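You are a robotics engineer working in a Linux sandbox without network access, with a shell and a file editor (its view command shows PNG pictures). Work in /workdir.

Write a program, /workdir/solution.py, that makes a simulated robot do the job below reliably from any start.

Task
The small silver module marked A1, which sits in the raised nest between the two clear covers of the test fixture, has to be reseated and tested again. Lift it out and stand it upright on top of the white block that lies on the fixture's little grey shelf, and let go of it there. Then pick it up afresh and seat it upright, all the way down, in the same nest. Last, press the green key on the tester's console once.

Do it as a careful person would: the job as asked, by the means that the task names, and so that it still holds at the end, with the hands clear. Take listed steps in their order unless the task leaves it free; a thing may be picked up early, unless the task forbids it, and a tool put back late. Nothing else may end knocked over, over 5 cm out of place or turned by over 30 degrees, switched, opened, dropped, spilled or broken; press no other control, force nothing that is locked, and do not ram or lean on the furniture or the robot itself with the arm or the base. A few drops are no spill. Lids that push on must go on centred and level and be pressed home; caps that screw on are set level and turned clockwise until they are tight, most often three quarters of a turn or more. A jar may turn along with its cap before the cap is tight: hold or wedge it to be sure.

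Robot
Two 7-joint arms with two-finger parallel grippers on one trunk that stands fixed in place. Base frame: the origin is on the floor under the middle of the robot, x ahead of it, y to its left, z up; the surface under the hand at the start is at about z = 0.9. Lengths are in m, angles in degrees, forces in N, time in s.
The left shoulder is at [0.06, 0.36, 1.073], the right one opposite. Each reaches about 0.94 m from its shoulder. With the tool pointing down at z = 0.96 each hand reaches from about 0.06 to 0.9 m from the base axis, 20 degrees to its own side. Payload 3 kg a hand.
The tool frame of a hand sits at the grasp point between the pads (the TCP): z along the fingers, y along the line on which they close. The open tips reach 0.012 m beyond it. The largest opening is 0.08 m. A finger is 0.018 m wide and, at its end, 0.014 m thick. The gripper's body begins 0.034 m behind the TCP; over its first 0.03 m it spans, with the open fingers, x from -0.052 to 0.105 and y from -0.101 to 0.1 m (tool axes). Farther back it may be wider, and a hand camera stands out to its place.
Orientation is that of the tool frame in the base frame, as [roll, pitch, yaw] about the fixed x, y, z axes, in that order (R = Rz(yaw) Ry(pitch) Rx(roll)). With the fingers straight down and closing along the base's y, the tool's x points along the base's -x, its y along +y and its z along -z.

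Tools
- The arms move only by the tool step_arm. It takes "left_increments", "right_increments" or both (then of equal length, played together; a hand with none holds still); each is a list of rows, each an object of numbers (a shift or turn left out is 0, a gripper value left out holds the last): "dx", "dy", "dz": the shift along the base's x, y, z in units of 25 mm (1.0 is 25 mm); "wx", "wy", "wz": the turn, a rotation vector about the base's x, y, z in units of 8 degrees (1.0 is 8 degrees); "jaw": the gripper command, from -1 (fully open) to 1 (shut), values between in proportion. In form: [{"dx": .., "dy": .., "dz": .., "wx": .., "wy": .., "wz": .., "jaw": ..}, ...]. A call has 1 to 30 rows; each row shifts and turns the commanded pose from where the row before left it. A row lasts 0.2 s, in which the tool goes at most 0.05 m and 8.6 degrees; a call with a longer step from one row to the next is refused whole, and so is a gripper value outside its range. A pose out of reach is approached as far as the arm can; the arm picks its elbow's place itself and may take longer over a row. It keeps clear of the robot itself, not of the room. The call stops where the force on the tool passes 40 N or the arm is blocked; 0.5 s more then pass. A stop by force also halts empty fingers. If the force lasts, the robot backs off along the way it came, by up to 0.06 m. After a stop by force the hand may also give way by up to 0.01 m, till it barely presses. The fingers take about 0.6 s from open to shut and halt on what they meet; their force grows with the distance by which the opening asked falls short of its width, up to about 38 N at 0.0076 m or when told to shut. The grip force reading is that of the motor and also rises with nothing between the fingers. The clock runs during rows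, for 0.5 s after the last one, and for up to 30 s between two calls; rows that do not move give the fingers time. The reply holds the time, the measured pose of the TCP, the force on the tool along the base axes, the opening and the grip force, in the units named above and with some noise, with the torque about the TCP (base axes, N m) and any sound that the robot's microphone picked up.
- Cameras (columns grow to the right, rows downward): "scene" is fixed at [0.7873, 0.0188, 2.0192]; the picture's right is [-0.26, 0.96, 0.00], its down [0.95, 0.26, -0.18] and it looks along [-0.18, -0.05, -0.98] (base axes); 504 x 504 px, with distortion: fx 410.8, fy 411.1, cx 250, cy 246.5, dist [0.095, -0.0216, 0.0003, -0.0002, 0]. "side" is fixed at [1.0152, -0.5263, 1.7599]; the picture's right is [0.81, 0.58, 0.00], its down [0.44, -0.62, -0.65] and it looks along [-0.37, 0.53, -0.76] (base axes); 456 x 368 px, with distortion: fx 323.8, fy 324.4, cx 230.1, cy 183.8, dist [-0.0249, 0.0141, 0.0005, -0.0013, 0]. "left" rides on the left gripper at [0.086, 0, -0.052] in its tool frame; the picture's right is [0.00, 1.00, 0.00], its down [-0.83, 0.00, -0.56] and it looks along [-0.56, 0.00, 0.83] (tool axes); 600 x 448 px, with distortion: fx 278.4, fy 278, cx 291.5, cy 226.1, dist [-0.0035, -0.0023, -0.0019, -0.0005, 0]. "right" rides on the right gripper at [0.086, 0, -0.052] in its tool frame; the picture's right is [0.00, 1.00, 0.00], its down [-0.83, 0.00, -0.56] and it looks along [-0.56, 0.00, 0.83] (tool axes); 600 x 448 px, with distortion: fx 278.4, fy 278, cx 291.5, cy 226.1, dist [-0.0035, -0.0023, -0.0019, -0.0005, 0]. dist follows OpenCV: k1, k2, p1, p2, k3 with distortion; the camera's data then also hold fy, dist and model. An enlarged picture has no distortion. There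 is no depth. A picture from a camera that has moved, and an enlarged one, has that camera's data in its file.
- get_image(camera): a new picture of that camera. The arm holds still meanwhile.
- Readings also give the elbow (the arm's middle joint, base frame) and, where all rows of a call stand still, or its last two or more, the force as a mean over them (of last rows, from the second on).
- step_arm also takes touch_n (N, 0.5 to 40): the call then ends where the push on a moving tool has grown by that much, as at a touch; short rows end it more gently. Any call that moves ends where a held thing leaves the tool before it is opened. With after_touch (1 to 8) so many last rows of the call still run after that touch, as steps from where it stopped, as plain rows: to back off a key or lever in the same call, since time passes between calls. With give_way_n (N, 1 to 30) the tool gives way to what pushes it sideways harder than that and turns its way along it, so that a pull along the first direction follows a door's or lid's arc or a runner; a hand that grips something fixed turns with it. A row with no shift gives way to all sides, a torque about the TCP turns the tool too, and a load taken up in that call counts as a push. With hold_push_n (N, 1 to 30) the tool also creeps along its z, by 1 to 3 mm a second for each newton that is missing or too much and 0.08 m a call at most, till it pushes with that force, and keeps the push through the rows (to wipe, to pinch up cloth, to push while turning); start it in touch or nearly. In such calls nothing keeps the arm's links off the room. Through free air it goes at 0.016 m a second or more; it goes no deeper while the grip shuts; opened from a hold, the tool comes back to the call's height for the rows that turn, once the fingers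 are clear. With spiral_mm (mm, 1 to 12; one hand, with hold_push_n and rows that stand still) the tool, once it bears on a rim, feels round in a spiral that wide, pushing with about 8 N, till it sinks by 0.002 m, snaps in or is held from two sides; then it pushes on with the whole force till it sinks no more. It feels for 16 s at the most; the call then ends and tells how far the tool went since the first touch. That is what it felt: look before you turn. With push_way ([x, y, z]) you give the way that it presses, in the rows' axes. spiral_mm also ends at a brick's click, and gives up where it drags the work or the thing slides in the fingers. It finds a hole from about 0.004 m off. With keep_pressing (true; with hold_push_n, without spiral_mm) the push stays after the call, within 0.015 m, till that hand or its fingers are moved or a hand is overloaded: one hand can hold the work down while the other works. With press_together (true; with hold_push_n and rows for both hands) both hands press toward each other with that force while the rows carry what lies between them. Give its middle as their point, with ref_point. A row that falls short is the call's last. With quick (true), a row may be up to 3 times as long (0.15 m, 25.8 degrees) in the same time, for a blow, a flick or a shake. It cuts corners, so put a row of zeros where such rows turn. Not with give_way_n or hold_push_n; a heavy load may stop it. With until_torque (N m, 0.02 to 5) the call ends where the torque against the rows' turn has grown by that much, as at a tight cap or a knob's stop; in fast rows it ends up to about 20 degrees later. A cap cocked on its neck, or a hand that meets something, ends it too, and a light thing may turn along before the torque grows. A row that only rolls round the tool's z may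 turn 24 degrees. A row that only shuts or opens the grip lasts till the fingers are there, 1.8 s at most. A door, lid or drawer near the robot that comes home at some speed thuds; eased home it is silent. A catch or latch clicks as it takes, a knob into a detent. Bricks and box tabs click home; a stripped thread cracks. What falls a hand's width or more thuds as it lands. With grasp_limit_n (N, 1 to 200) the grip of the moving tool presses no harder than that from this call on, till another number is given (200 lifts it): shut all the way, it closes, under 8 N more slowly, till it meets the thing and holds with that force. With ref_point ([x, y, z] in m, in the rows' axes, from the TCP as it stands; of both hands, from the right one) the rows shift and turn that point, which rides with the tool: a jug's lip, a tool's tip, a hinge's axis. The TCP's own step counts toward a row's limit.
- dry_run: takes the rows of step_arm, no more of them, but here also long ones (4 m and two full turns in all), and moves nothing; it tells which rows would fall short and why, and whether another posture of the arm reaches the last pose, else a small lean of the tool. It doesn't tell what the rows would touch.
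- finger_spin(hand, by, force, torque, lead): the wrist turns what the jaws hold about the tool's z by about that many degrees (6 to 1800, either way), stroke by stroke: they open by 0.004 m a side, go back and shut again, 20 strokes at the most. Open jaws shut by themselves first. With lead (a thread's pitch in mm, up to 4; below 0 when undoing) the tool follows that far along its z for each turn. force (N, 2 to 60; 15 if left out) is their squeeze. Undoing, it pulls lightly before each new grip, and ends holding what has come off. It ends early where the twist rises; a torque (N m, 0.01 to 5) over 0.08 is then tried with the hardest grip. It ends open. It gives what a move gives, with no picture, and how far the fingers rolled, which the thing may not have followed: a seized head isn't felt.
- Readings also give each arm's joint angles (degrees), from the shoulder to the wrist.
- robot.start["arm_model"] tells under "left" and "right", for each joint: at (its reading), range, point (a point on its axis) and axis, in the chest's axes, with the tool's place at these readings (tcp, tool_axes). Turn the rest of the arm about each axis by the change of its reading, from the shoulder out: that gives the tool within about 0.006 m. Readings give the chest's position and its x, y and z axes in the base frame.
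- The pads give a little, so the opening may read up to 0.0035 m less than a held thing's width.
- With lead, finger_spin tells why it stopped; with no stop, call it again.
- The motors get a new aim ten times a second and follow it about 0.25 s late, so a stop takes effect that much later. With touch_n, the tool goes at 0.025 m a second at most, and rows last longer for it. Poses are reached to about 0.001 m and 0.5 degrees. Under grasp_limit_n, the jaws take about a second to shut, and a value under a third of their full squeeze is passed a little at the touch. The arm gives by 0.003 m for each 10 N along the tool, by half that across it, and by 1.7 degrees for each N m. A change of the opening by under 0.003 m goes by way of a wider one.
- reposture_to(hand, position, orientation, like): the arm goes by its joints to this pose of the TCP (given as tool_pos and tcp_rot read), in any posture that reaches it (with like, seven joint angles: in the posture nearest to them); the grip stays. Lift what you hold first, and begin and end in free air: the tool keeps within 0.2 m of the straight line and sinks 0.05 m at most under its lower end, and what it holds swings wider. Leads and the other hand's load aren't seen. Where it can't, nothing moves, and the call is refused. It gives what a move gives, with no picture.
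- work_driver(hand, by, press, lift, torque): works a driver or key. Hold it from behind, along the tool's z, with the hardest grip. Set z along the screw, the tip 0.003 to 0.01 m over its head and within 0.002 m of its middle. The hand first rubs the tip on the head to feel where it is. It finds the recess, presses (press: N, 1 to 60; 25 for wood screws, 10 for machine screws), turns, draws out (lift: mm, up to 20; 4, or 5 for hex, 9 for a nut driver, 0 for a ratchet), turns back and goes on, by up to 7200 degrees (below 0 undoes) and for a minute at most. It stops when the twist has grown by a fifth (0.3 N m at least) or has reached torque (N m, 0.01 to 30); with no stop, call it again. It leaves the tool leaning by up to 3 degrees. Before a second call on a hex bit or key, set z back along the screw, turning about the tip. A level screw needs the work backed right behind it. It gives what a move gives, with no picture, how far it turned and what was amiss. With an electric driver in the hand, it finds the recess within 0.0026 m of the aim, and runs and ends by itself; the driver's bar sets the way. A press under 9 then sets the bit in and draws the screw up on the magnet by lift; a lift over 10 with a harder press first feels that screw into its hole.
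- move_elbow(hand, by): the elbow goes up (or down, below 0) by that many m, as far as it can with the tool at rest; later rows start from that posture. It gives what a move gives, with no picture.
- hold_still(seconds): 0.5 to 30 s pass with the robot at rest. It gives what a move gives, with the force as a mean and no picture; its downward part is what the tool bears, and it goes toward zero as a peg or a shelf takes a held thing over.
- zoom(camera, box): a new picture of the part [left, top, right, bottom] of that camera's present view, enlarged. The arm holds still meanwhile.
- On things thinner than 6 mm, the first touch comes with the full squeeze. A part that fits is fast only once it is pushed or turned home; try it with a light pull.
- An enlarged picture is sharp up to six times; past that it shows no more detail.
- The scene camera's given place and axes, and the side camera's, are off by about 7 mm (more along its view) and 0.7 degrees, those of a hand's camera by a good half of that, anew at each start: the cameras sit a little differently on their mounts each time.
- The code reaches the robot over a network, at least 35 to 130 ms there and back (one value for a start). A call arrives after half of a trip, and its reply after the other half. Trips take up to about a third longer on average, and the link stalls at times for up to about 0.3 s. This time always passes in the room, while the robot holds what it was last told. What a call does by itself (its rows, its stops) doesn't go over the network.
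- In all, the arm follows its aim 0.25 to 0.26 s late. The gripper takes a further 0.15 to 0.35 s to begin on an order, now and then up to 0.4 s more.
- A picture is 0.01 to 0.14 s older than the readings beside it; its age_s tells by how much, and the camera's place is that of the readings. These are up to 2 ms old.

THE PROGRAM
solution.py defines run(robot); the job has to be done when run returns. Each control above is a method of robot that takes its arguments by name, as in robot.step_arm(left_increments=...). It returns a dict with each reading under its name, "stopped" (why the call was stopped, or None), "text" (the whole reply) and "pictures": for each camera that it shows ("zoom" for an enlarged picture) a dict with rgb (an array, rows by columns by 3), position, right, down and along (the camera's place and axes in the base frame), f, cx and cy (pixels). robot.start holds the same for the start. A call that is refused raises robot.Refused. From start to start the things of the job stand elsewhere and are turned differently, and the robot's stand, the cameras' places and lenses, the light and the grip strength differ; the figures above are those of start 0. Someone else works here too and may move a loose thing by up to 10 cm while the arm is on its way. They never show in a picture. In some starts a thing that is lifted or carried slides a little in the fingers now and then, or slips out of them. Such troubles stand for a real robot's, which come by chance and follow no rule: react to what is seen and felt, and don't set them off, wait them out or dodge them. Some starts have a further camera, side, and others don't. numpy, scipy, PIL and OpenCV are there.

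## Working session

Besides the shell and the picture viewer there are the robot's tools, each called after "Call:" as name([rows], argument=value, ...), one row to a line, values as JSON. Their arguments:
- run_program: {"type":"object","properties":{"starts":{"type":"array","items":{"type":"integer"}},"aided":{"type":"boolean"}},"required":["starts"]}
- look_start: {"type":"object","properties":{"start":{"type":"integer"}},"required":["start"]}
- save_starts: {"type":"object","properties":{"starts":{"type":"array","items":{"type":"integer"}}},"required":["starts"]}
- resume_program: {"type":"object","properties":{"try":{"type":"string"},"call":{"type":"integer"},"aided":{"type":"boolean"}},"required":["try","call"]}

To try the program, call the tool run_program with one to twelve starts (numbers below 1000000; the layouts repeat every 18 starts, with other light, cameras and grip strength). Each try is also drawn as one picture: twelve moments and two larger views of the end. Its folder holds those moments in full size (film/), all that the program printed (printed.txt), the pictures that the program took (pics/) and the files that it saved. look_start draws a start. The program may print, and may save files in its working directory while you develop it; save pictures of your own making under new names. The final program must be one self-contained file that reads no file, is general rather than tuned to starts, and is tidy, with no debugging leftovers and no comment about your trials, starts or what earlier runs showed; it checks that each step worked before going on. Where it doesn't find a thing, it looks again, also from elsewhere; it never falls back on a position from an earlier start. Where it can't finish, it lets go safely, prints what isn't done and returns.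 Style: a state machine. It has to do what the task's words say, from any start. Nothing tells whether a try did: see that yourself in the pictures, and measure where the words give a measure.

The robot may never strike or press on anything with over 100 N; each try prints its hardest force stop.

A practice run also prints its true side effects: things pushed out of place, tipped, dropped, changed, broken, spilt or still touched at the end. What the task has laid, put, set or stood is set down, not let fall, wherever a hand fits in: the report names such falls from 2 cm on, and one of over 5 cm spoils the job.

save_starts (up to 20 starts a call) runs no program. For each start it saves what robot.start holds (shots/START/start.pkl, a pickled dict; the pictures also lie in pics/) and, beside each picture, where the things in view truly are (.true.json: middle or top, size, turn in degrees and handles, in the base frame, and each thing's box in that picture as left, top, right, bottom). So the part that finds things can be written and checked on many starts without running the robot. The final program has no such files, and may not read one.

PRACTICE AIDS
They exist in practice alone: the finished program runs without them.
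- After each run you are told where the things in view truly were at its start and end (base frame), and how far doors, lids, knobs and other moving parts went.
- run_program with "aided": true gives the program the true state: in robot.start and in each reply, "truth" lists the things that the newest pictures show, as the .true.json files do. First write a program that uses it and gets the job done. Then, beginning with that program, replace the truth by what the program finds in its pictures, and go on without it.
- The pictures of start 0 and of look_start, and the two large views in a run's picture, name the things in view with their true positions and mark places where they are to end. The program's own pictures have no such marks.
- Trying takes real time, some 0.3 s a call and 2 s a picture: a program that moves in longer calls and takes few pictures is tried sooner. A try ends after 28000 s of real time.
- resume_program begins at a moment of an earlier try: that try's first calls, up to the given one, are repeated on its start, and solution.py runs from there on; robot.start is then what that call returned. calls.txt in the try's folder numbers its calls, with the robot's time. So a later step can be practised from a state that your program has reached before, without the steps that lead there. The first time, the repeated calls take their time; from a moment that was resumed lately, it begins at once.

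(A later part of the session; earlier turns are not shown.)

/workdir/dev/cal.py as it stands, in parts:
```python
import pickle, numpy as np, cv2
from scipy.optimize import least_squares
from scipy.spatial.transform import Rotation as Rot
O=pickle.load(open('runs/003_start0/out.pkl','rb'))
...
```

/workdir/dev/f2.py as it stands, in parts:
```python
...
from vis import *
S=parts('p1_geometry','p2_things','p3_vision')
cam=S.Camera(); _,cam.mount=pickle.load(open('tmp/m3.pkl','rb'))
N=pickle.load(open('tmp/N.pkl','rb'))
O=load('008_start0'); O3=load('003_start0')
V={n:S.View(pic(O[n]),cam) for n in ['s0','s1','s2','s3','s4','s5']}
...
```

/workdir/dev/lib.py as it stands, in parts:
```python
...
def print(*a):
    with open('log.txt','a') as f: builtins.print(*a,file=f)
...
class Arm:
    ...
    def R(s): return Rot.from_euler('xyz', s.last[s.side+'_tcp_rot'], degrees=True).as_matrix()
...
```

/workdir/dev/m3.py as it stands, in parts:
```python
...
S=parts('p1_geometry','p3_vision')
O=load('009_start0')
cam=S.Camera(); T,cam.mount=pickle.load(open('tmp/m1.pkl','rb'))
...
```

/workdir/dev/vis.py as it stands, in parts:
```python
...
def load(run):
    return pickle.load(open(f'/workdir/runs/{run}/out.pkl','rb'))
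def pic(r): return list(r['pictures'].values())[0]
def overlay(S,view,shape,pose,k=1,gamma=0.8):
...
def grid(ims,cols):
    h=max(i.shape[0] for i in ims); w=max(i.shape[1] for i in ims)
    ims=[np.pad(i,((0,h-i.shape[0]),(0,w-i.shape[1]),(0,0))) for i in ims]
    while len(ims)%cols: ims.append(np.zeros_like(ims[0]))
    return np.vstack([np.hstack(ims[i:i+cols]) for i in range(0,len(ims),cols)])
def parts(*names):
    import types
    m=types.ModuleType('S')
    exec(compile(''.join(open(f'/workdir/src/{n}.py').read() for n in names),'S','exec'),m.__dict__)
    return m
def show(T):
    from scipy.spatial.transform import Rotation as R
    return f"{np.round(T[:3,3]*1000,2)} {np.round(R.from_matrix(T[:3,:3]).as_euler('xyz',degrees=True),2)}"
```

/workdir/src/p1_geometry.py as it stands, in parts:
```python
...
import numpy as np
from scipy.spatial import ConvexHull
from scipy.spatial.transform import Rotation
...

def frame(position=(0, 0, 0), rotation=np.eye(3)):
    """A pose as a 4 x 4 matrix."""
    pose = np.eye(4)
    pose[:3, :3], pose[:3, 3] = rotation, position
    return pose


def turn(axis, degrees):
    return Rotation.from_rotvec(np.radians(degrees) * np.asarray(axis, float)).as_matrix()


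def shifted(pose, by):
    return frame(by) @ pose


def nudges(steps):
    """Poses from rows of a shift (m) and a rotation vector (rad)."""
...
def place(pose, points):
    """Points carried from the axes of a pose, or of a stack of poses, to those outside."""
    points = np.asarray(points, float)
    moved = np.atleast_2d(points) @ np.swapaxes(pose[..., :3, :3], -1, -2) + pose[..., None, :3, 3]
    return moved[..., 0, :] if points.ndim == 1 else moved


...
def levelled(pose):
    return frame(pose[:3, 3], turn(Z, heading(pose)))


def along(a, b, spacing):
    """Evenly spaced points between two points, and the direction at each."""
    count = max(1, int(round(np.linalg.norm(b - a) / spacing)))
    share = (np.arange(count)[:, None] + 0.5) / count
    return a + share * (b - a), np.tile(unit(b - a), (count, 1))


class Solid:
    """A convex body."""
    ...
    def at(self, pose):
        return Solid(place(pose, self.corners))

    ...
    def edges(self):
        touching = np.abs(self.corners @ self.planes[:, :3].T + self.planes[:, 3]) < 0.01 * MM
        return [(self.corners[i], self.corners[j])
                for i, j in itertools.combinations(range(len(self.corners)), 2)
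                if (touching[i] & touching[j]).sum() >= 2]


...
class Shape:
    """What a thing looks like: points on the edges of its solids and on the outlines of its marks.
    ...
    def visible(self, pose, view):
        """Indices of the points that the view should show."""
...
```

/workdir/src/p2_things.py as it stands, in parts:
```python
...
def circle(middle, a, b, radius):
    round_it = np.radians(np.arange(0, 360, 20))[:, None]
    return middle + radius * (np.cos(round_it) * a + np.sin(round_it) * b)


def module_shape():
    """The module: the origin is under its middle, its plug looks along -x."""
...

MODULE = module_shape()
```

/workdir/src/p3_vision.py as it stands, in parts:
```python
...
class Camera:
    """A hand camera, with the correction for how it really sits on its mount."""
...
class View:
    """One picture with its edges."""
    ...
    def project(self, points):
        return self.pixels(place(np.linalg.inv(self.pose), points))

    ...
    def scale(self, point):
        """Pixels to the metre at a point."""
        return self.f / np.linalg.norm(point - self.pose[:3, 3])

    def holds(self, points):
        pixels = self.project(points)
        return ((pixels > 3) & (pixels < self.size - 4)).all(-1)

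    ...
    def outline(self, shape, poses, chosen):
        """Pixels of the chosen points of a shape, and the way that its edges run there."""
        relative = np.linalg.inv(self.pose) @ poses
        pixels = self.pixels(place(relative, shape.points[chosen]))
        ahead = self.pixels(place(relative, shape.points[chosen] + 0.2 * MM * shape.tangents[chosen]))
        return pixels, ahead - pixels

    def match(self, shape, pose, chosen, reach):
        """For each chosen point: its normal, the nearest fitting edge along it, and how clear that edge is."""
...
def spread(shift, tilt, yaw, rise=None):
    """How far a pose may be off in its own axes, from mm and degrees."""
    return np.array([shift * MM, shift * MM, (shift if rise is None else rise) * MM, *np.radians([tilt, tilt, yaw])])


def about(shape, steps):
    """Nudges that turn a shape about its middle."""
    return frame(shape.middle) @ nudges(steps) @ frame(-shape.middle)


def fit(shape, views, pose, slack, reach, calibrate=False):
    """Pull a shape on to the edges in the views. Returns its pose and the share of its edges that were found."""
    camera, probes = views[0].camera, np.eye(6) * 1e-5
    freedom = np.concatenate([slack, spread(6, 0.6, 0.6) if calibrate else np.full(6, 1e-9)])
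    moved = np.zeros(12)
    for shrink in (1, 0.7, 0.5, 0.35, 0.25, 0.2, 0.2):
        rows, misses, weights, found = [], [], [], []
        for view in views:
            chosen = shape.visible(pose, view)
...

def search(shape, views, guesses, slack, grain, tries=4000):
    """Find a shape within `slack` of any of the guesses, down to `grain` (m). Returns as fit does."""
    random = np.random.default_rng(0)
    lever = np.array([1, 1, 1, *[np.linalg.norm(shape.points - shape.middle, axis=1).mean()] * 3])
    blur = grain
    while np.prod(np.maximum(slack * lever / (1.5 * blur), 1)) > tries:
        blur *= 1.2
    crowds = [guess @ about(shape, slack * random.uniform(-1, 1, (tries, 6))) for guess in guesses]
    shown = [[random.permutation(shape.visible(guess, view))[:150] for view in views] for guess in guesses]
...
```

View /workdir/tmp/m.png

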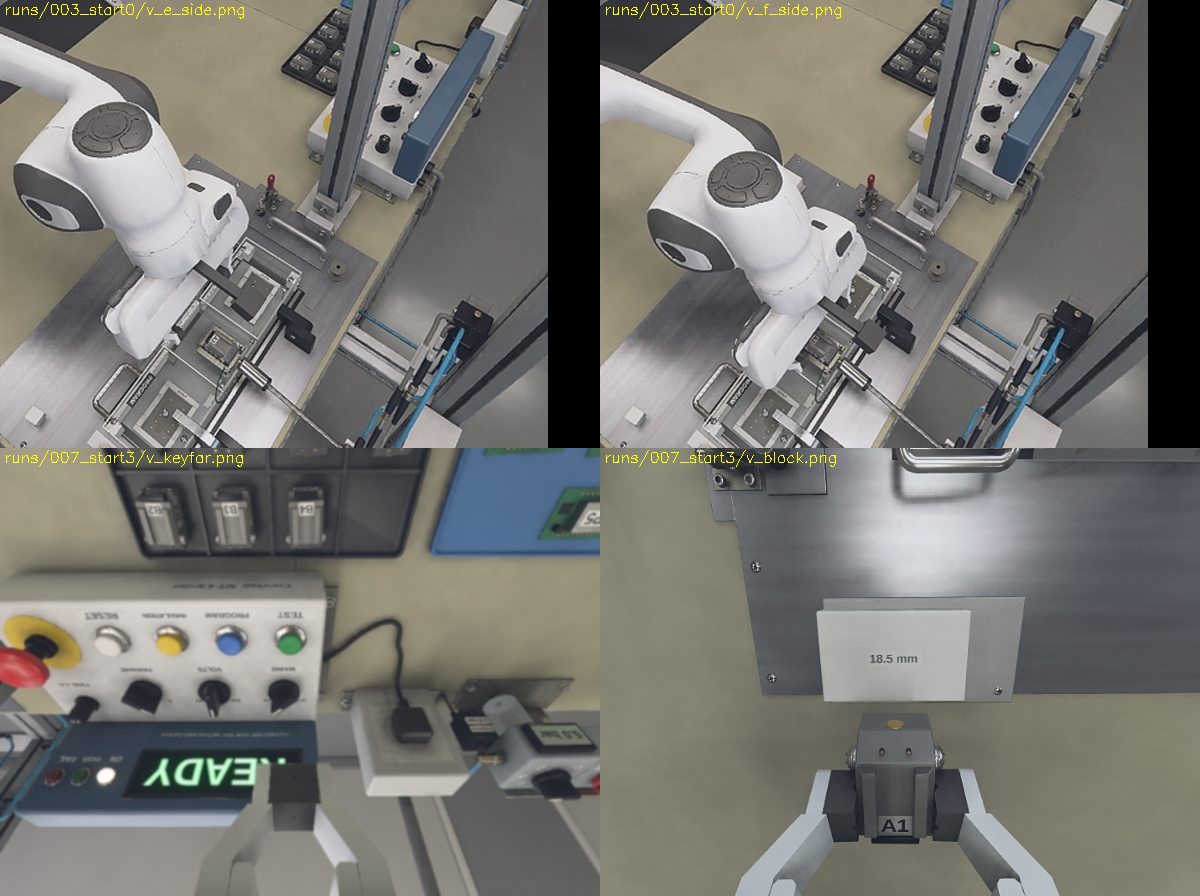

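```bash
cd /workdir && cat > dev/h1.py <<'E'
import sys; sys.path.insert(0,'dev')
from vis import *
from scipy.spatial.transform import Rotation as R
S=parts('p1_geometry','p2_things','p3_vision')
cam=S.Camera(); _,cam.mount=pickle.load(open('tmp/m3.pkl','rb'))
O=load('009_start0'); O8=load('008_start0'); O6=load('006_start0')
def tool(p):
    "tool pose from a right-camera picture"
    A=np.column_stack([p['right'],p['down'],p['along']]); C=S.frame([0.086,0,-0.052],np.column_stack([[0,1,0],[-0.8265,0,-0.563],[-0.563,0,0.8265]]))
    return S.frame(p['position'],A)@np.linalg.inv(C)
def hand(w):
    b=S.box; h=w/2
    out=[b((-32,32),(-101,101),(-110,-36)),b((66,105),(-22,22),(-75,-34)),b((-52,-30),(-25,25),(-110,-45)),b((-45,45),(-45,45),(-260,-110))]
    for s in (1,-1):
        out.append(b((-9,9),(s*h,s*(h+14)),(-10,12)))
        out.append(S.Solid(np.array([(x,s*y,z) for x in (-10,10) for y,z in [(h+5,-8),(h+15,-8),(h+30,-36),(h+12,-36)]])*1e-3))
    return out
def wire(v,T,B,k=1.5):
    im=cv2.resize(np.clip(255*(v.rgb[...,::-1]/255.)**0.8,0,255).astype(np.uint8),None,fx=k,fy=k,interpolation=cv2.INTER_CUBIC)
    for i,s in enumerate(B):
        for a,c in s.edges():
            P=S.place(T,S.along(a,c,0.002)[0]); P=P[v.holds(P)]
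            if len(P):
                for p in v.project(P): cv2.circle(im,tuple(np.int32(((p+.5)*k-.5)*16)),10,[(0,255,0),(0,0,255),(255,255,0),(0,255,255)][i%4],-1,cv2.LINE_AA,4)
    return im
print(open('runs/009_start0/log.txt').read().split('\n')[-5:-1].__repr__()[:600])
TR=S.frame([0.55,-0.03,1.15],R.from_euler('zyx',[0,0,80],degrees=True).as_matrix()@np.diag([-1,1,-1.]))
c0=S.Camera()
ims=[wire(S.View(pic(O[n]),c0),TR,hand(24.3)) for n in ('hand','hand2')]
ims.append(wire(S.View(pic(O8['s0']),cam),tool(pic(O8['s0'])),hand(80)[4:]))
ims.append(wire(S.View(pic(O6['block']),cam),tool(pic(O6['block'])),hand(24.3)[4:]))
cv2.imwrite('tmp/m.png',grid(ims,2))
E
python3 dev/h1.py
```

```text
['move t 79.1 [ 0.55 -0.03  1.15] err [-1.7  1.  -0.3] [0.1 0.1 0.1] None F [0.4, 0.3, -1.7] T [0.02, 0.0, -0.02] op 0.0245 38.1 [34.5, -1.0, -16.4, 126.5, 92.1, 69.4, -34.3]', 'move t 80.7 [0.5  0.25 1.25] err [ 2.1 -0.3  0.8] [-0.  0. -0.] None F [0.7, -0.1, -0.3] T [0.01, -0.03, -0.04] op 0.0798 0.0 [10.3, -18.3, 3.1, 111.8, 1.0, 86.5, 13.2]', 'move t 84.5 [0.55   0.1097 1.2565] err [ 1.3  1.  -0.7] [0.2 0.2 0. ] None F [-0.4, -1.0, 0.2] T [-0.03, -0.03, 0.0] op 0.0798 0.0 [26.4, -8.7, -7.8, 106.6, 28.2, 73.8, -77.3]', 'move t 86.8 [0.5 0.3 1.3] err [0.  0.6 0.4] [0.1 0.  0.1] None F [-1.0,
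```

View /workdir/tmp/m.png

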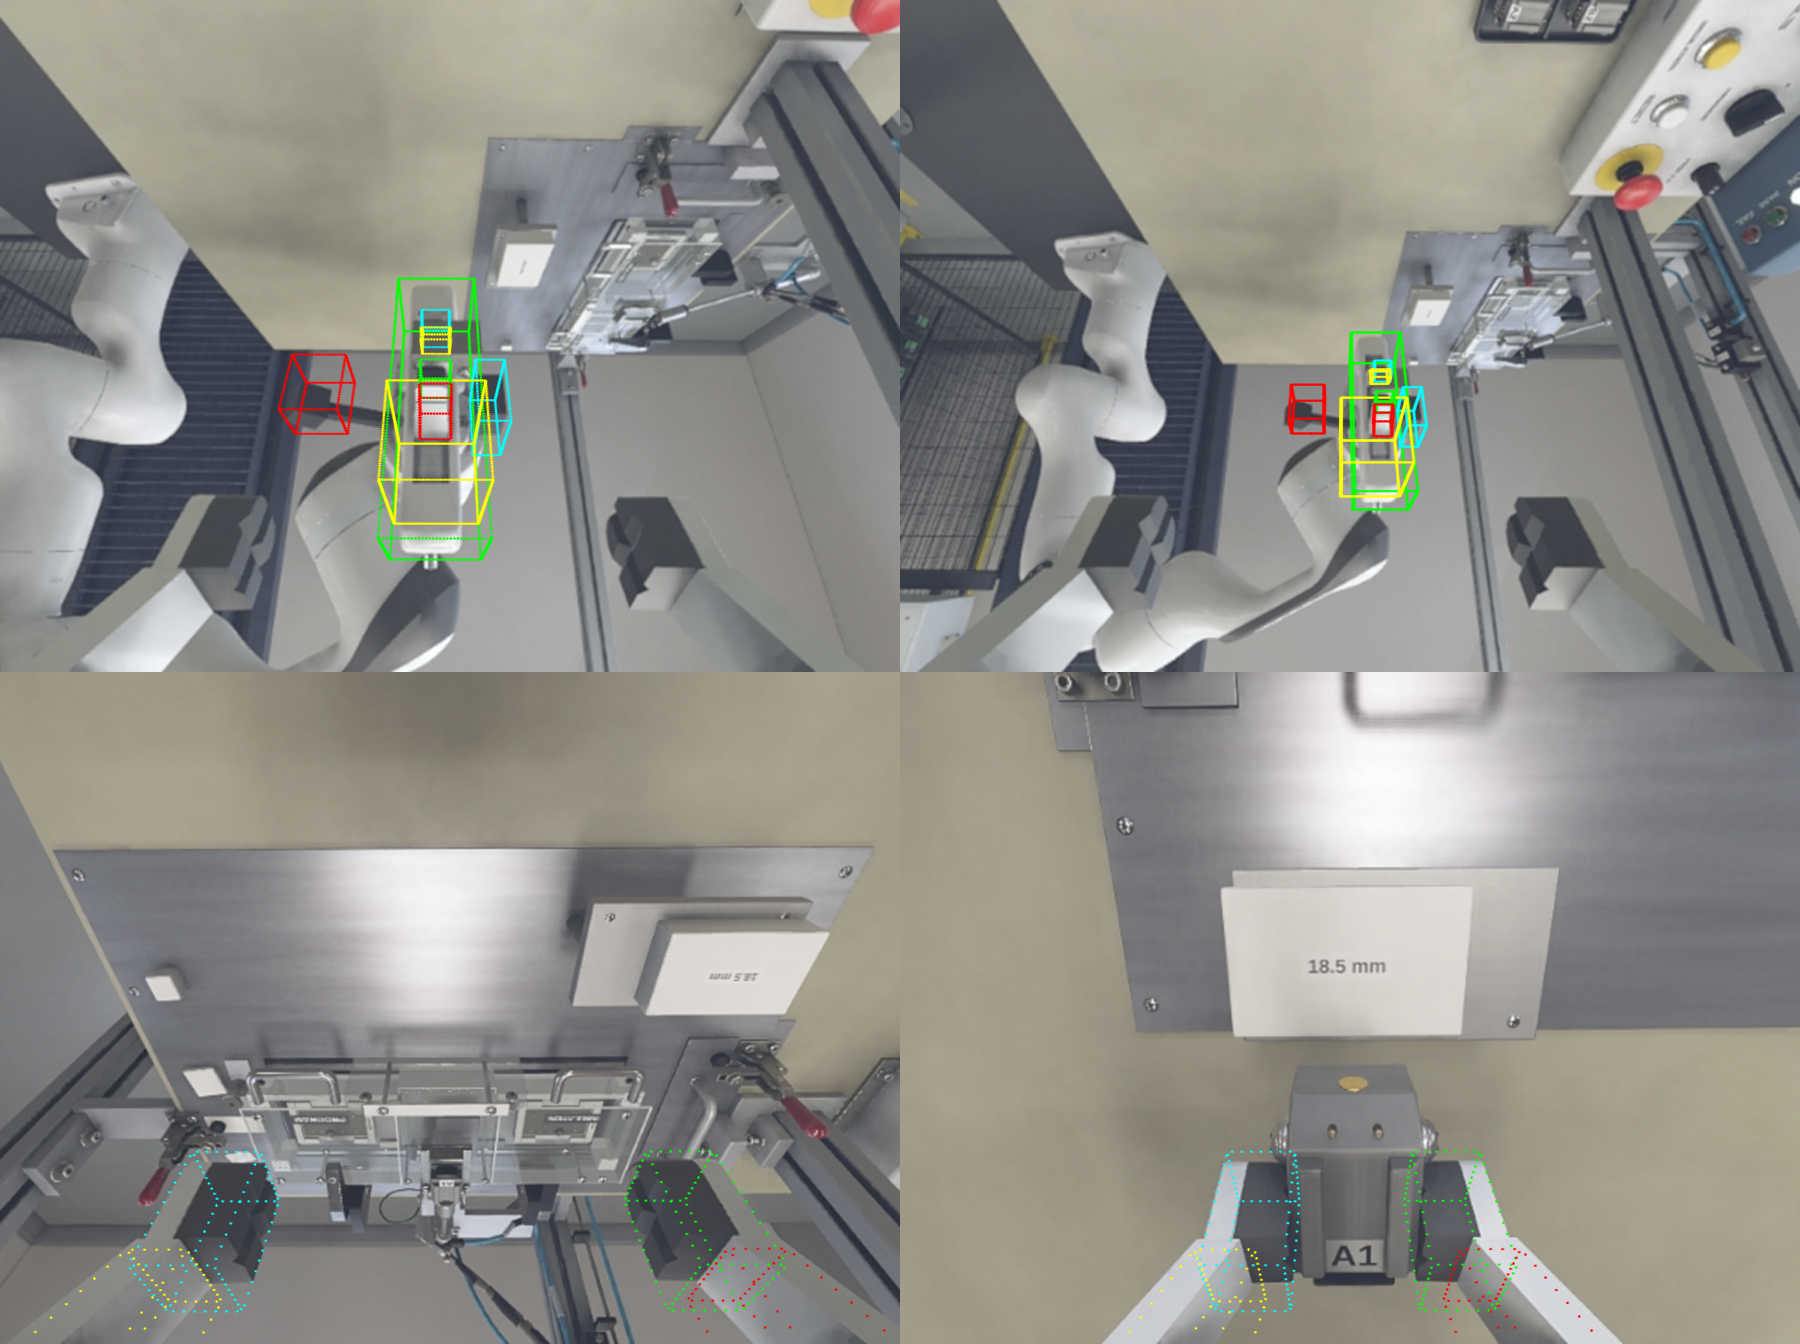

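```bash
cd /workdir && python3 - <<'E'
s=open('src/p2_things.py').read()
s=s.replace('''MODULE = module_shape()
''','''def hand_solids(opening):
    """The fingers and then the rest of a hand, in tool axes."""
    inner = opening / MM / 2
    root = [(inner + 5, -7), (inner + 15, -7), (inner + 28, -36), (inner + 10, -36)]
    solids = []
    for s in (1, -1):
        solids += [box((-9, 9), (s * inner, s * (inner + 14)), (-9, 12)),
                   Solid(np.array([(x, s * y, z) for x in (-10, 10) for y, z in root]) * MM)]
    palm = [(x, y, z) for y in (-101, 101) for x, z in ((-22, -35), (22, -35), (-32, -105), (32, -105))]
    return solids + [Solid(np.array(palm) * MM), box((66, 105), (-20, 20), (-75, -34)),
                     box((20, 90), (-10, 10), (-110, -60)), box((-52, -25), (-25, 25), (-110, -45)),
                     box((-50, 50), (-50, 50), (-270, -105))]


MODULE = module_shape()
BLOCK = Shape([box((-39.5, 39.5), (-25, 25), (-18.5, 0))], 2 * MM)  # the origin is on its top

# The fixture has the axes of the seated module.
PLATE_TOP, SHELF_TOP = -44.5, 6.5
SHELF = box((-232, -168), (71, 181), (0.5, SHELF_TOP))
SHELF_MIDDLE = SHELF.corners.mean(0)
BAR = box((-87, -74), (-62, 45), (6, 10))
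COVERS = [box((-68, 30), (41 * s, 155 * s), (-6, -3)) for s in (1, -1)]
NEST = [box((-25.5, 25), (13.3 * s, 21 * s), (-8, 4.5)) for s in (1, -1)] + [box((-25.5, -21), (-21, 21), (-8, 12.5))]
FIXTURE = Shape([SHELF, BAR, *COVERS], 8 * MM,
                plain=[[(-246, -237, PLATE_TOP), (114, -237, PLATE_TOP), (114, 256, PLATE_TOP), (-246, 256, PLATE_TOP)]])
OBSTACLES = [
    box((-600, 120), (-250, 900), (-100, PLATE_TOP - 3)), box((-246, 114), (-237, 256), (-60, PLATE_TOP)),
    SHELF, box((-207, -193), (73, 87), (-45, 1)), box((-207, -193), (165, 179), (-45, 1)),
    BAR, box((-84, -68), (-62, 62), (-45, 6)), *COVERS, box((-72, 30), (-157, 157), (-45, -6)), *NEST,
    box((-103, -68), (77, 140), (-9, -2)), box((-103, -68), (-140, -77), (-9, -2)),      # handles
    box((22, 26), (11, 15), (0, 27)), box((19, 26), (-26, -19), (0, 16)),                # pins of the nest
    box((28, 200), (-10, 10), (-45, 19)), box((33, 103), (70, 90), (-45, 0)),            # probe, stop
    box((0, 103), (-103, -70), (-45, 9)), box((200, 400), (-400, 400), (-100, 600)),     # hook, gantry
    box((-105, 60), (195, 280), (-45, 40)), box((-70, 30), (-300, -180), (-45, 40)),     # clamps
    box((-60, 50), (265, 350), (-45, 900))]                                              # post
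''')
open('src/p2_things.py','w').write(s)
E
cat >> dev/vis.py <<'E'
def tool(S,p):
    A=np.column_stack([p['right'],p['down'],p['along']]); C=S.frame([0.086,0,-0.052],np.column_stack([[0,1,0],[-0.8265,0,-0.563],[-0.563,0,0.8265]]))
    return S.frame(p['position'],A)@np.linalg.inv(C)
def mkview(S,r,cam,opening,extra=()):
    p=pic(r) if 'pictures' in r else r
    T=tool(S,p)
    return S.View(p,cam,[s.at(T) for s in S.hand_solids(opening)[:4]]+list(extra))
E
cat > dev/t2.py <<'E'
import sys; sys.path.insert(0,'dev')
from vis import *
import time, json
S=parts('p1_geometry','p2_things','p3_vision')
ims=[]
for i in range(18):
    st=pickle.load(open(f'shots/{i}/start.pkl','rb'))
    cam=S.Camera(); v=mkview(S,st['pictures']['right'],cam,0.08)
    t=time.time()
    T,q=S.search(S.FIXTURE,[v],[S.frame([0.85,-0.25,0.9475],S.turn(S.Z,y)) for y in (-20,0,20)],S.spread(170,0.3,10,5),2e-3,tries=8000)
    print(i,show(T),round(q,2),round(time.time()-t,1))
    ims.append(overlay(S,v,S.FIXTURE,T))
cv2.imwrite('tmp/m.png',grid(ims[:6],3))
E
python3 dev/t2.py
```

```text
0 [ 841.85 -324.76  956.75] [-0.46 -0.11 -0.72] 0.72 1.4
1 [ 842.81 -325.3   957.93] [-0.02 -0.31 -1.15] 0.81 1.1
2 [ 842.8  -324.09  957.52] [-0.09  0.08  0.29] 0.73 1.2
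3 [ 847.5  -326.55  953.37] [-0.03  0.25  0.26] 0.82 1.0
4 [ 849.59 -324.16  944.72] [-0.03 -0.09 -0.35] 0.78 1.2
5 [ 895.89 -328.53  954.53] [-0.18 -0.01 -0.6 ] 0.8 1.3
6 [ 842.58 -329.73  951.69] [ 0.71  0.39 -0.41] 0.79 1.2
7 [ 841.43 -323.36  950.47] [-0.02 -0.02  0.1 ] 0.82 1.4
8 [ 845.09 -331.71  947.38] [-0.14  0.13 -1.08] 0.75 1.1
9 [ 845.43 -327.29  949.71] [0.59 0.27 0.44] 0.82 1.1
10 [ 843.02 -328.14  956.27] [0.09 0.18 0.07] 0.73 1.1
11 [ 894.64 -321.33  947.68] [-0.19  0.12  0.02] 0.71 1.3
12 [ 893.68 -330.8   954.11] [-0.27 -0.31 -0.82] 0.79 1.1
13 [ 846.41 -329.73  957.99] [ 0.23  0.01 -0.41] 0.8 1.1
14 [ 844.46 -333.83  956.21] [-0.44 -0.45 -1.01] 0.73 1.0
15 [ 841.72 -329.85  957.09] [-0.53  0.01 -0.28] 0.73 1.0
16 [ 894.73 -332.36  956.83] [-0.19 -0.68 -1.17] 0.66 1.0
17 [ 840.08 -275.77  956.01] [-0.26  0.02 -0.49] 0.81 1.1
```

```bash
cd /workdir && cat > dev/t3.py <<'E'
import sys; sys.path.insert(0,'dev')
from vis import *
import time, json
S=parts('p1_geometry','p2_things','p3_vision')
ims=[]; rnd=np.random.default_rng(1)
def tru(r,name,near):
    T=[t for t in r.get('truth',[]) if t['name']==name and np.linalg.norm(np.array(t['centre'])-near)<0.25]
    return min(T,key=lambda t:np.linalg.norm(np.array(t['centre'])-near)) if T else None
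for run in ['006_start0','006_start5']+[f'007_start{i}' for i in (1,2,3,4,7,8,11,17,23,24)]:
    O=load(run); cam=S.Camera()
    M=np.array(tru(O['hover'],'small silver module',[0.85,-0.33,0.96])['centre'])-[0,0,0.0124]
    t=time.time()
    V=[mkview(S,O[n],cam,w) for n,w in (('c90',0.08),('c180far',0.045),('c180lean',0.045),('hover',0.045),('open',0.045))]
    nest=[s.at(S.frame(M)) for s in S.NEST]
    for v in V: v.hiding=v.hiding+nest
    G=S.frame(M+rnd.uniform(-0.01,0.01,3))
    T,q0=S.search(S.MODULE,V[:1],[G],S.spread(20,1,4),0.5e-3)
    qs=[q0]
    for k in range(2,5):
        T1,q=S.search(S.MODULE,V[k-1:k],[T],S.spread(12,1,2),0.5e-3,tries=2000)
        # joint
        A=[]
        T,q=S.fit(S.MODULE,V[:k],T,S.spread(10,1,2),6e-3,True)
        T,q=S.fit(S.MODULE,V[:k],T,S.spread(3,1,2),1.5e-3,True); qs.append(q)
    T,q=S.fit(S.MODULE,V,T,S.spread(3,1,2),1e-3,True); qs.append(q)
    print(run,show(S.shifted(T,-M)),np.round(qs,2),show(cam.mount),round(time.time()-t,1))
    ims.append(overlay(S,V[0],S.MODULE,T)); ims.append(overlay(S,V[4],S.MODULE,T))
cv2.imwrite('tmp/m.png',cv2.resize(grid(ims,6),None,fx=0.5,fy=0.5,interpolation=cv2.INTER_AREA))
E
python3 dev/t3.py
```

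```text
006_start0 [-8.54 -3.99 17.23] [-1.55  0.43  0.54] [0.83 0.71 0.63 0.66 0.63] [-1.24 12.75 -6.57] [ 1.84  0.43 -0.53] 3.8
006_start5 [-0.19 -0.2   0.39] [ 0.22  0.11 -0.34] [0.83 0.83 0.82 0.81 0.81] [ 0.73 -0.76  4.6 ] [ 0.04 -0.18  0.37] 3.6
007_start1 [-7.38 -6.53  6.95] [-1.44  0.48  0.72] [0.31 0.31 0.37 0.36 0.34] [ 1.7  -7.65  0.92] [-1.58 -0.92 -1.18] 3.5
007_start2 [-2.18 -7.7   5.49] [-0.43 -0.14  1.42] [0.86 0.69 0.6  0.52 0.48] [-2.53  0.88 -0.15] [ 0.49  0.73 -1.23] 3.6
007_start3 [-2.31  0.77  0.29] [ 0.11  0.2  -0.66] [0.84 0.66 0.58 0.55 0.5 ] [ 0.88 -1.36  0.67] [-0.01 -0.29  0.8 ] 3.1
007_start4 [-1.2   6.28 -0.82] [0.4  0.07 0.7 ] [0.84 0.64 0.58 0.55 0.49] [-4.26  4.7  -5.01] [ 0.18  1.05 -0.73] 3.3
007_start7 [-0.61 -0.32 -0.55] [-0.    0.03 -0.41] [0.8  0.69 0.83 0.82 0.81] [-0.29  2.33  3.36] [ 0.04 -0.39  0.33] 3.4
007_start8 [ 0.18 -0.43 -1.29] [ 0.25  0.16 -1.23] [0.8  0.8  0.79 0.77 0.77] [ 2.95 -0.97  1.27] [-0.16 -0.53  0.76] 3.5
007_start11 [-1.2   0.73 -0.58] [ 0.56  0.29 -2.96] [0.85 0.63 0.57 0.68 0.66] [ 0.3  -0.14  0.29] [-0.09 -1.    2.96] 3.6
007_start17 [ 4.76 -3.68 -2.86] [-0.34 -0.58  0.63] [0.55 0.64 0.61 0.58 0.54] [-1.36 -3.92  7.75] [ 0.06 -0.18 -0.92] 3.7
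007_start23 [-0.48  0.37  0.02] [ 0.38  0.31 -0.35] [0.78 0.62 0.79 0.8  0.79] [ 1.97  2.12 -1.38] [-0.16 -0.17  0.62] 3.1
007_start24 [ 2.13  1.75 -0.35] [-0.36 -1.04  1.06] [0.79 0.57 0.48 0.48 0.44] [-2.13  2.76 -2.52] [ 0.32  0.46 -2.06] 3.1
```

```bash
cd /workdir && python3 - <<'E'
s=open('src/p3_vision.py').read()
a=s.index('def fit('); b=s.index('def search(')
s=s[:a]+'''def fit(shape, views, pose, slack, reach):
    """Pull a shape on to the edges within `reach` (m). Returns its pose and the share of its edges that were found."""
    probes, moved = about(shape, np.vstack([np.zeros(6), np.eye(6) * 1e-5])), np.zeros(6)
    for shrink in (1, 0.7, 0.5, 0.35, 0.25, 0.2, 0.2):
        rows, misses, weights, found = [], [], [], []
        for view in views:
            chosen = shape.visible(pose, view)
            if len(chosen) < 20:
                continue
            width = max(reach * shrink * view.scale(pose[:3, 3]), 2.5)
            normals, targets, clear = view.match(shape, pose, chosen, width)
            across = ((view.project(place(pose @ probes, shape.points[chosen])) - targets) * normals).sum(2)
            rows.append((across[1:] - across[0]).T / 1e-5 * slack)
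            misses.append(across[0])
            weights.append(clear / (1 + (3 * across[0] / width) ** 2) / width ** 2)
            found.append(clear)
        if not rows:
            return pose, 0.0
        rows, misses, weights = np.vstack(rows), np.concatenate(misses), np.concatenate(weights)
        step = -np.linalg.solve((rows.T * weights) @ rows + np.eye(6), (rows.T * weights) @ misses + moved)
        moved += step
        pose = pose @ about(shape, step * slack)[0]
    return pose, float(np.concatenate(found).mean())


def calibrate(shape, views, poses):
    """Correct the camera's mount so that the poses found in single views become one. Returns that pose."""
    camera, matches = views[0].camera, []
    for view, pose in zip(views, poses):
        chosen = shape.visible(pose, view)
        matches.append((shape.points[chosen], *view.match(shape, pose, chosen, 3)))
    slack = np.concatenate([spread(20, 0.3, 5), spread(6, 0.5, 0.5)])

    def misses(guess):
        nudge, camera.mount = nudges((guess * slack).reshape(2, 6))
        pose = levelled(poses[-1]) @ nudge
        return np.concatenate([guess] + [((view.project(place(pose, points)) - targets) * normals).sum(1) * clear / 3
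                                         for view, (points, normals, targets, clear) in zip(views, matches)])

    best = least_squares(misses, least_squares(misses, np.zeros(12)).x, loss='soft_l1', f_scale=0.3).x
    nudge, camera.mount = nudges((best * slack).reshape(2, 6))
    return levelled(poses[-1]) @ nudge


'''+s[b:]
s=s.replace("moved = np.atleast_2d","moved = np.atleast_2d")
open('src/p3_vision.py','w').write(s)
g=open('src/p1_geometry.py').read()
g=g.replace("from scipy.spatial import ConvexHull","from scipy.optimize import least_squares\nfrom scipy.spatial import ConvexHull")
open('src/p1_geometry.py','w').write(g)
E
cat > dev/t3.py <<'E'
import sys; sys.path.insert(0,'dev')
from vis import *
import time, json
S=parts('p1_geometry','p2_things','p3_vision')
ims=[]; rnd=np.random.default_rng(1); out={}
def tru(r,name,near):
    T=[t for t in r.get('truth',[]) if t['name']==name and np.linalg.norm(np.array(t['centre'])-near)<0.25]
    return min(T,key=lambda t:np.linalg.norm(np.array(t['centre'])-near)) if T else None
for run in ['006_start0','006_start5']+[f'007_start{i}' for i in (1,2,3,4,7,8,11,17,23,24)]:
    O=load(run); cam=S.Camera()
    M=np.array(tru(O['hover'],'small silver module',[0.85,-0.33,0.96])['centre'])-[0,0,0.0124]
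    t=time.time()
    V=[mkview(S,O[n],cam,w) for n,w in (('c90',0.08),('c180far',0.045),('c180lean',0.045),('hover',0.045),('open',0.045))]
    nest=[s.at(S.frame(M)) for s in S.NEST]
    for v in V: v.hiding=v.hiding+nest
    R=[S.search(S.MODULE,[v],[S.frame(M)],S.spread(12,1,4),0.5e-3,tries=8000) for v in V]
    T=S.calibrate(S.MODULE,V,[r[0] for r in R])
    T2,q=S.fit(S.MODULE,V,T,S.spread(3,1,2),1e-3)
    print(run,show(S.shifted(T,-M)),np.round([r[1] for r in R]+[q],2),show(cam.mount),round(time.time()-t,1))
    out[run]=(T,cam.mount)
    ims.append(overlay(S,V[0],S.MODULE,T)); ims.append(overlay(S,V[4],S.MODULE,T))
pickle.dump(out,open('tmp/cals.pkl','wb'))
cv2.imwrite('tmp/m.png',cv2.resize(grid(ims,6),None,fx=0.5,fy=0.5,interpolation=cv2.INTER_AREA))
E
python3 dev/t3.py
```

```text
006_start0 [-0.1  -0.05 -0.12] [0.28 0.24 0.03] [0.83 0.85 0.81 0.76 0.79 0.77] [-3.14 -1.66  9.85] [-0.28 -0.02  0.25] 3.8
006_start5 [ 0.06 -0.57  0.4 ] [-0.02  0.01 -0.26] [0.6  0.85 0.83 0.8  0.82 0.77] [ 0.84 -1.08  4.41] [ 0.01 -0.13  0.21] 3.8
007_start1 [-0.3  -0.41 -0.77] [ 0.08 -0.16  0.81] [0.82 0.81 0.82 0.72 0.76 0.77] [ 0.35 -2.03  7.21] [ 0.15 -0.11 -1.66] 3.8
007_start2 [-0.3  -0.09  0.98] [ 0.25 -0.06  0.63] [0.86 0.88 0.84 0.82 0.8  0.8 ] [-2.63  2.69  8.03] [ 0.04  0.49 -0.41] 3.7
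007_start3 [-0.77 -0.5  -0.36] [ 0.22  0.17 -0.28] [0.87 0.89 0.89 0.77 0.76 0.8 ] [ 0.24 -2.89  0.89] [ 0.03 -0.46  0.48] 3.6
007_start4 [-0.19  0.35 -1.17] [0.   0.12 0.66] [0.87 0.89 0.85 0.79 0.78 0.79] [-3.64 -0.83 -7.04] [ 0.09  0.64 -0.85] 3.3
007_start7 [-0.8  -0.28 -0.34] [ 0.06  0.22 -0.25] [0.87 0.88 0.85 0.81 0.77 0.81] [-0.22  2.02  2.89] [-0.12 -0.41  0.31] 3.2
007_start8 [ 0.02 -0.18 -1.12] [ 0.52  0.03 -1.39] [0.58 0.83 0.82 0.75 0.78 0.79] [ 3.54 -0.8   1.12] [-0.2  -0.77  1.04] 3.0
007_start11 [-0.43 -0.49 -0.59] [ 0.   -0.03 -0.46] [0.84 0.81 0.81 0.77 0.76 0.77] [ 0.04 -0.79 -0.09] [-0.04 -0.9   0.56] 2.9
007_start17 [ 0.13 -0.16 -0.61] [ 0.22  0.01 -0.16] [0.79 0.84 0.83 0.73 0.77 0.78] [ 2.34 -0.01  6.07] [-0.23 -0.4   0.23] 3.1
007_start23 [-0.51  0.33  0.11] [ 0.34  0.28 -0.2 ] [0.79 0.83 0.86 0.77 0.78 0.79] [ 1.79  2.02 -1.55] [-0.21 -0.1   0.49] 2.7
007_start24 [-0.18 -0.89  0.09] [ 0.05 -0.03 -0.02] [0.79 0.82 0.79 0.74 0.76 0.76] [-0.73 -0.46 -5.23] [-0.09  0.33 -0.39] 3.7
```

```bash
cd /workdir && python3 - <<'E'
s=open('src/p3_vision.py').read()
a=s.index('def calibrate('); b=s.index('def search(')
s=s[:a]+'''def calibrate(shape, views, poses):
    """Correct the camera's mount so that the poses of a level thing found in single views become one; returns it."""
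    camera, matches = views[0].camera, []
    for view, pose in zip(views, poses):
        chosen = shape.visible(pose, view)
        normals, targets, clear = view.match(shape, pose, chosen, 3)
        weights = clear / (0.05 * MM * view.scale(pose[:3, 3]) * np.sqrt(len(chosen)))
        matches.append((view, shape.points[chosen], normals * weights[:, None], targets))
    slack = np.concatenate([spread(20, 0.2, 5), spread(2.5, 0.35, 0.35, 6)])

    def misses(guess):
        nudge, camera.mount = nudges((guess * slack).reshape(2, 6))
        pose = levelled(poses[-1]) @ nudge
        return np.concatenate([guess] + [((view.project(place(pose, points)) - targets) * normals).sum(1)
                                         for view, points, normals, targets in matches])

    nudge, camera.mount = nudges((least_squares(misses, np.zeros(12)).x * slack).reshape(2, 6))
    return levelled(poses[-1]) @ nudge


'''+s[b:]
open('src/p3_vision.py','w').write(s)
E
cat > dev/t4.py <<'E'
import sys; sys.path.insert(0,'dev')
from vis import *
import time
S=parts('p1_geometry','p2_things','p3_vision')
C=pickle.load(open('tmp/cals.pkl','rb')); rnd=np.random.default_rng(int(sys.argv[1])); ims=[]; n=0; t=time.time()
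for run,(T,m) in C.items():
    O=load(run); cam=S.Camera(); cam.mount=m
    for name,w in (('c90',0.08),('c180far',0.045),('hover',0.045)):
        v=mkview(S,O[name],cam,w,[s.at(T) for s in S.NEST])
        for k in range(2):
            sl=S.spread(16,1,4)
            G=T@S.nudges(sl*rnd.uniform(-.75,.75,6))[0]
            P,q=S.search(S.MODULE,[v],[G],sl,0.5e-3,tries=8000); n+=1
            d=np.linalg.inv(T)@P
            if np.linalg.norm(d[:3,3])>0.002: print(run,name,show(d),round(q,2)); ims.append(overlay(S,v,S.MODULE,P))
print(n,len(ims),(time.time()-t)/n)
if ims: cv2.imwrite('tmp/m.png',grid(ims[:6],3))
E
python3 dev/t4.py 0
```

```text
006_start0 c90 [ 0.6   3.56 -4.24] [2.63 0.53 0.53] 0.63
006_start0 c180far [-0.29  1.08 10.19] [1.48 1.91 0.31] 0.6
006_start5 c180far [ 0.12 -0.29  2.  ] [-0.58  0.52 -0.2 ] 0.87
006_start5 c180far [0.13 1.12 1.88] [ 2.43  0.41 -0.07] 0.87
007_start1 c180far [ 0.1  -0.8   4.98] [-1.93  2.31  0.14] 0.79
007_start2 c90 [ 2.36  2.44 -4.2 ] [ 0.66 -3.14 -2.33] 0.65
007_start2 c180far [ 0.13 -0.09  2.4 ] [-0.35  0.64  0.19] 0.86
007_start3 c180far [ 0.1  -1.    1.81] [-2.3   0.22  0.06] 0.91
007_start4 c180far [ 0.05 -0.06  2.57] [-0.34  0.73 -0.06] 0.86
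007_start4 c180far [ 0.27 -0.58  2.77] [-1.52  0.19 -0.16] 0.89
007_start7 c180far [ 0.12 -0.93  2.21] [-2.16 -0.01  0.07] 0.87
007_start11 c180far [ 0.16 -0.39  3.45] [-0.68  0.68 -0.69] 0.82
007_start11 c180far [ 0.15 -0.24  2.05] [-0.52  0.31 -0.39] 0.82
007_start17 c180far [0.08 0.88 2.11] [ 2.15 -0.1   0.15] 0.82
007_start23 c180far [0.08 0.98 2.58] [2.44 0.23 0.13] 0.83
007_start24 c180far [ 0.11 -0.1   4.5 ] [-0.33  1.22 -0.14] 0.84
007_start24 c180far [0.09 0.92 2.94] [1.95 0.69 0.41] 0.84
72 17 0.6974066098531088
```

```bash
cd /workdir && python3 - <<'E'
s=open('src/p3_vision.py').read()
a=s.index('def search(')
s=s[:a]+'''def search(shape, views, guesses, slack, grain, tries=8000):
    """Find a shape within `slack` of any of the guesses, down to `grain` (m). Returns as fit does."""
    random, spot = np.random.default_rng(0), guesses[0][:3, 3]
    shown = [[random.permutation(shape.visible(guess, view))[:200] for view in views] for guess in guesses]
    stiffness = []  # how far the edges move in the pictures (m at the thing) for a step of one slack
    for guess, points in zip(guesses, shown):
        probes = guess @ about(shape, np.vstack([np.zeros(6), np.diag(slack) / 100]))
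        pixels = np.hstack([view.outline(shape, probes, chosen)[0].reshape(7, -1) / view.scale(spot)
                            for view, chosen in zip(views, points)])
        moves = (pixels[1:] - pixels[0]) * 100
        stiffness.append(2 * moves @ moves.T / max(moves.shape[1], 1))
    blur = grain
    while np.prod(np.maximum(np.linalg.eigvalsh(stiffness[0]) / blur ** 2, 1)) > tries ** 2 / 16:
        blur *= 1.1

    def best_of(k, steps, count):
        poses, total = guesses[k] @ about(shape, steps * slack), np.zeros(len(steps))
        for view, chosen, evidence in zip(views, shown[k], maps):
            pixels, runs = view.outline(shape, poses, chosen)
            column, row = np.moveaxis((pixels.clip(0, view.size - 2) / 2 + 0.5).astype(int), -1, 0)
            way = np.rint(np.arctan2(runs[..., 1], runs[..., 0]) / (2 * np.pi) * View.WAYS).astype(int) % View.WAYS
            inside = ((pixels > 0) & (pixels < view.size)).all(-1)
            total += (evidence[shape.signed[chosen].astype(int), way, row, column] * inside).sum(1)
        return [(total[i] / max(sum(map(len, shown[k])), 50), k, steps[i]) for i in np.argsort(-total)[:count]]

    maps = [view.evidence(blur * view.scale(spot)) for view in views]
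    climbers = [entry for k in range(len(guesses)) for _ in range(tries // 2000)
                for entry in best_of(k, random.uniform(-1, 1, (2000, 6)), 40)]
    for round_ in range(6 + int(np.log(blur / grain) / np.log(1.3))):
        climbers.sort(key=lambda entry: -entry[0])
        del climbers[max(6, int(100 * 0.7 ** round_)):]
        maps = [view.evidence(blur * view.scale(spot)) for view in views]
        for i, (_, k, step) in enumerate(climbers):
            strides = random.multivariate_normal(np.zeros(6), np.linalg.inv(stiffness[k] / blur ** 2 + 4 * np.eye(6)), 80)
            strides *= np.linspace(0, 1, 80)[:, None] ** 0.5
            climbers[i], = best_of(k, (step + strides).clip(-1, 1), 1)
        blur = max(blur / 1.3, grain)
    return max((fit(shape, views, guesses[k] @ about(shape, step * slack)[0], slack, 2 * grain)
                for _, k, step in climbers), key=lambda result: result[1])
'''
open('src/p3_vision.py','w').write(s)
E
python3 dev/t4.py 0;python3 dev/t4.py 1; python3 dev/t3.py
```

```text
006_start0 c180far [0.08 0.35 9.73] [-0.25  0.98 -0.35] 0.67
006_start5 c180far [ 0.1  -0.29  1.99] [-0.64  0.58 -0.02] 0.88
006_start5 c180far [0.13 0.9  1.8 ] [1.89 0.4  0.02] 0.88
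007_start1 c180far [ 0.18 -0.18  7.75] [-0.55  2.42  0.37] 0.78
007_start2 c180far [ 0.14 -0.23  6.47] [-0.81 -1.    0.4 ] 0.73
007_start3 c180far [ 0.17 -0.79  3.27] [-1.77  0.33  0.21] 0.89
007_start4 c180far [0.06 0.82 1.91] [1.65 0.46 0.18] 0.87
007_start8 c180far [-0.    0.52  2.26] [1.26 0.68 0.07] 0.84
007_start11 c180far [0.08 0.99 2.54] [2.15 0.7  0.01] 0.8
007_start11 c180far [ 0.12 -1.08  2.59] [-1.94  0.55  0.14] 0.78
007_start23 c180far [0.04 0.06 4.37] [0.32 0.59 0.07] 0.84
007_start23 hover [-2.68  5.88 -6.7 ] [-0.3   0.49  1.13] 0.42
007_start24 c180far [ 0.04 -0.64  2.46] [-1.26  0.81  0.25] 0.81
007_start24 c180far [ 0.13 -0.75  2.15] [-1.34  0.42  0.15] 0.81
72 14 1.4404112696647644
007_start2 c90 [-0.85 -0.8   1.91] [ 0.15 -0.96 -0.44] 0.58
007_start2 c180far [0.16 0.06 2.21] [-0.12  0.52  0.56] 0.87
007_start4 c180far [ 0.06 -0.28  2.05] [-0.69  0.5  -0.11] 0.87
007_start7 c180far [ 0.04 -0.55  4.73] [-1.22  0.69 -0.05] 0.87
007_start8 c90 [-1.49 -1.44  3.76] [ 0.75 -0.15 -0.41] 0.53
007_start8 c180far [0.01 0.84 1.87] [ 1.99  0.54 -0.01] 0.85
007_start8 c180far [0.03 0.52 2.05] [1.27 0.49 0.04] 0.84
007_start11 c180far [ 0.14 -0.38  2.16] [-0.74  0.36 -0.45] 0.83
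007_start11 c180far [0.15 0.48 2.53] [ 1.12  0.48 -0.49] 0.8
007_start17 c180far [-0.    0.68  2.34] [1.77 0.53 0.05] 0.85
007_start23 c180far [0.05 0.24 4.41] [0.74 0.56 0.18] 0.84
007_start24 c180far [ 0.14 -1.18  3.08] [-2.54  0.65  0.1 ] 0.82
007_start24 c180far [0.23 0.92 7.79] [ 1.85  1.57 -0.  ] 0.76
72 13 1.4739216930336423
006_start0 [ 0.17 -0.22 -1.21] [-0.03  0.21  0.19] [0.84 0.85 0.7  0.77 0.79 0.76] [-3.24 -2.47 10.49] [-0.34  0.04  0.13] 9.5
006_start5 [-0.22 -0.31  0.54] [-0.    0.1  -0.03] [0.83 0.88 0.84 0.78 0.83 0.81] [ 0.52 -0.72  4.49] [ 0.02 -0.1   0.13] 9.9
007_start1 [-0.37 -0.38 -0.66] [-0.02 -0.09  0.32] [0.82 0.78 0.83 0.75 0.76 0.77] [ 1.02 -2.    7.16] [ 0.14 -0.37 -1.22] 10.2
007_start2 [-0.12 -0.07 -0.21] [0.1  0.2  0.33] [0.88 0.86 0.82 0.82 0.81 0.81] [-2.18  1.64  8.61] [-0.12  0.3  -0.04] 11.1
007_start3 [-0.76 -0.57 -0.28] [0.07 0.06 0.14] [0.88 0.9  0.87 0.78 0.78 0.8 ] [-0.37 -2.77  0.9 ] [ 0.05 -0.24  0.13] 9.1
007_start4 [-0.13  0.4  -1.43] [0.02 0.17 0.37] [0.86 0.88 0.86 0.79 0.78 0.79] [-3.05 -0.97 -6.77] [ 0.1   0.42 -0.57] 10.1
007_start7 [-0.75 -0.33 -0.49] [-0.02 -0.04 -0.07] [0.88 0.88 0.86 0.83 0.62 0.81] [-0.22  1.77  2.34] [-0.2  -0.4   0.28] 10.0
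007_start8 [ 0.32 -0.5  -1.72] [ 0.09  0.05 -0.71] [0.8  0.84 0.79 0.74 0.79 0.78] [ 2.92 -1.35  1.51] [-0.2  -0.5   0.53] 10.0
007_start11 [-0.46 -0.53 -0.53] [-0.01  0.01 -0.01] [0.85 0.82 0.82 0.77 0.75 0.77] [-0.57 -0.76 -0.1 ] [-0.04 -0.67  0.15] 9.4
007_start17 [ 0.04 -0.23 -0.42] [0.1  0.03 0.05] [0.8  0.84 0.81 0.75 0.78 0.78] [2.13 0.24 5.96] [-0.18 -0.31  0.1 ] 10.0
007_start23 [-0.45  0.18  0.14] [ 0.01  0.11 -0.12] [0.79 0.83 0.83 0.75 0.79 0.79] [ 1.76  2.18 -1.43] [-0.16 -0.09  0.46] 9.5
007_start24 [ 0.02 -1.03 -0.58] [-0.17  0.17 -0.11] [0.79 0.82 0.8  0.77 0.78 0.77] [-0.35 -1.04 -4.73] [-0.13  0.18 -0.31] 9.6
```

```bash
cd /workdir && cat > dev/t5.py <<'E'
import sys; sys.path.insert(0,'dev')
from vis import *
S=parts('p1_geometry','p2_things','p3_vision')
C=pickle.load(open('tmp/cals.pkl','rb')); ims=[]
for run,name,w in [('007_start8','c90',.08),('007_start23','hover',.045),('006_start0','c180far',.045)]:
    T,m=C[run]; O=load(run); cam=S.Camera(); cam.mount=m
    v=mkview(S,O[name],cam,w,[s.at(T) for s in S.NEST])
    T,q=S.fit(S.MODULE,[v],T,S.spread(5,1,2),1e-3)
    ims.append(overlay(S,v,S.MODULE,T)); v.evidence(3)
    e=(v._distances.min(0)<1.1).astype(np.uint8)*255
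    ims.append(cv2.resize(np.dstack([e]*3),(600,448),interpolation=cv2.INTER_NEAREST)); print(q,v.faint)
cv2.imwrite('tmp/m.png',grid(ims[::2]+ims[1::2],3))
E
python3 dev/t5.py
```

```text
0.800949883920697 0.009250053553842008
0.7457963018980195 0.007548264693468809
0.8383945034358283 0.010224154684692621
```

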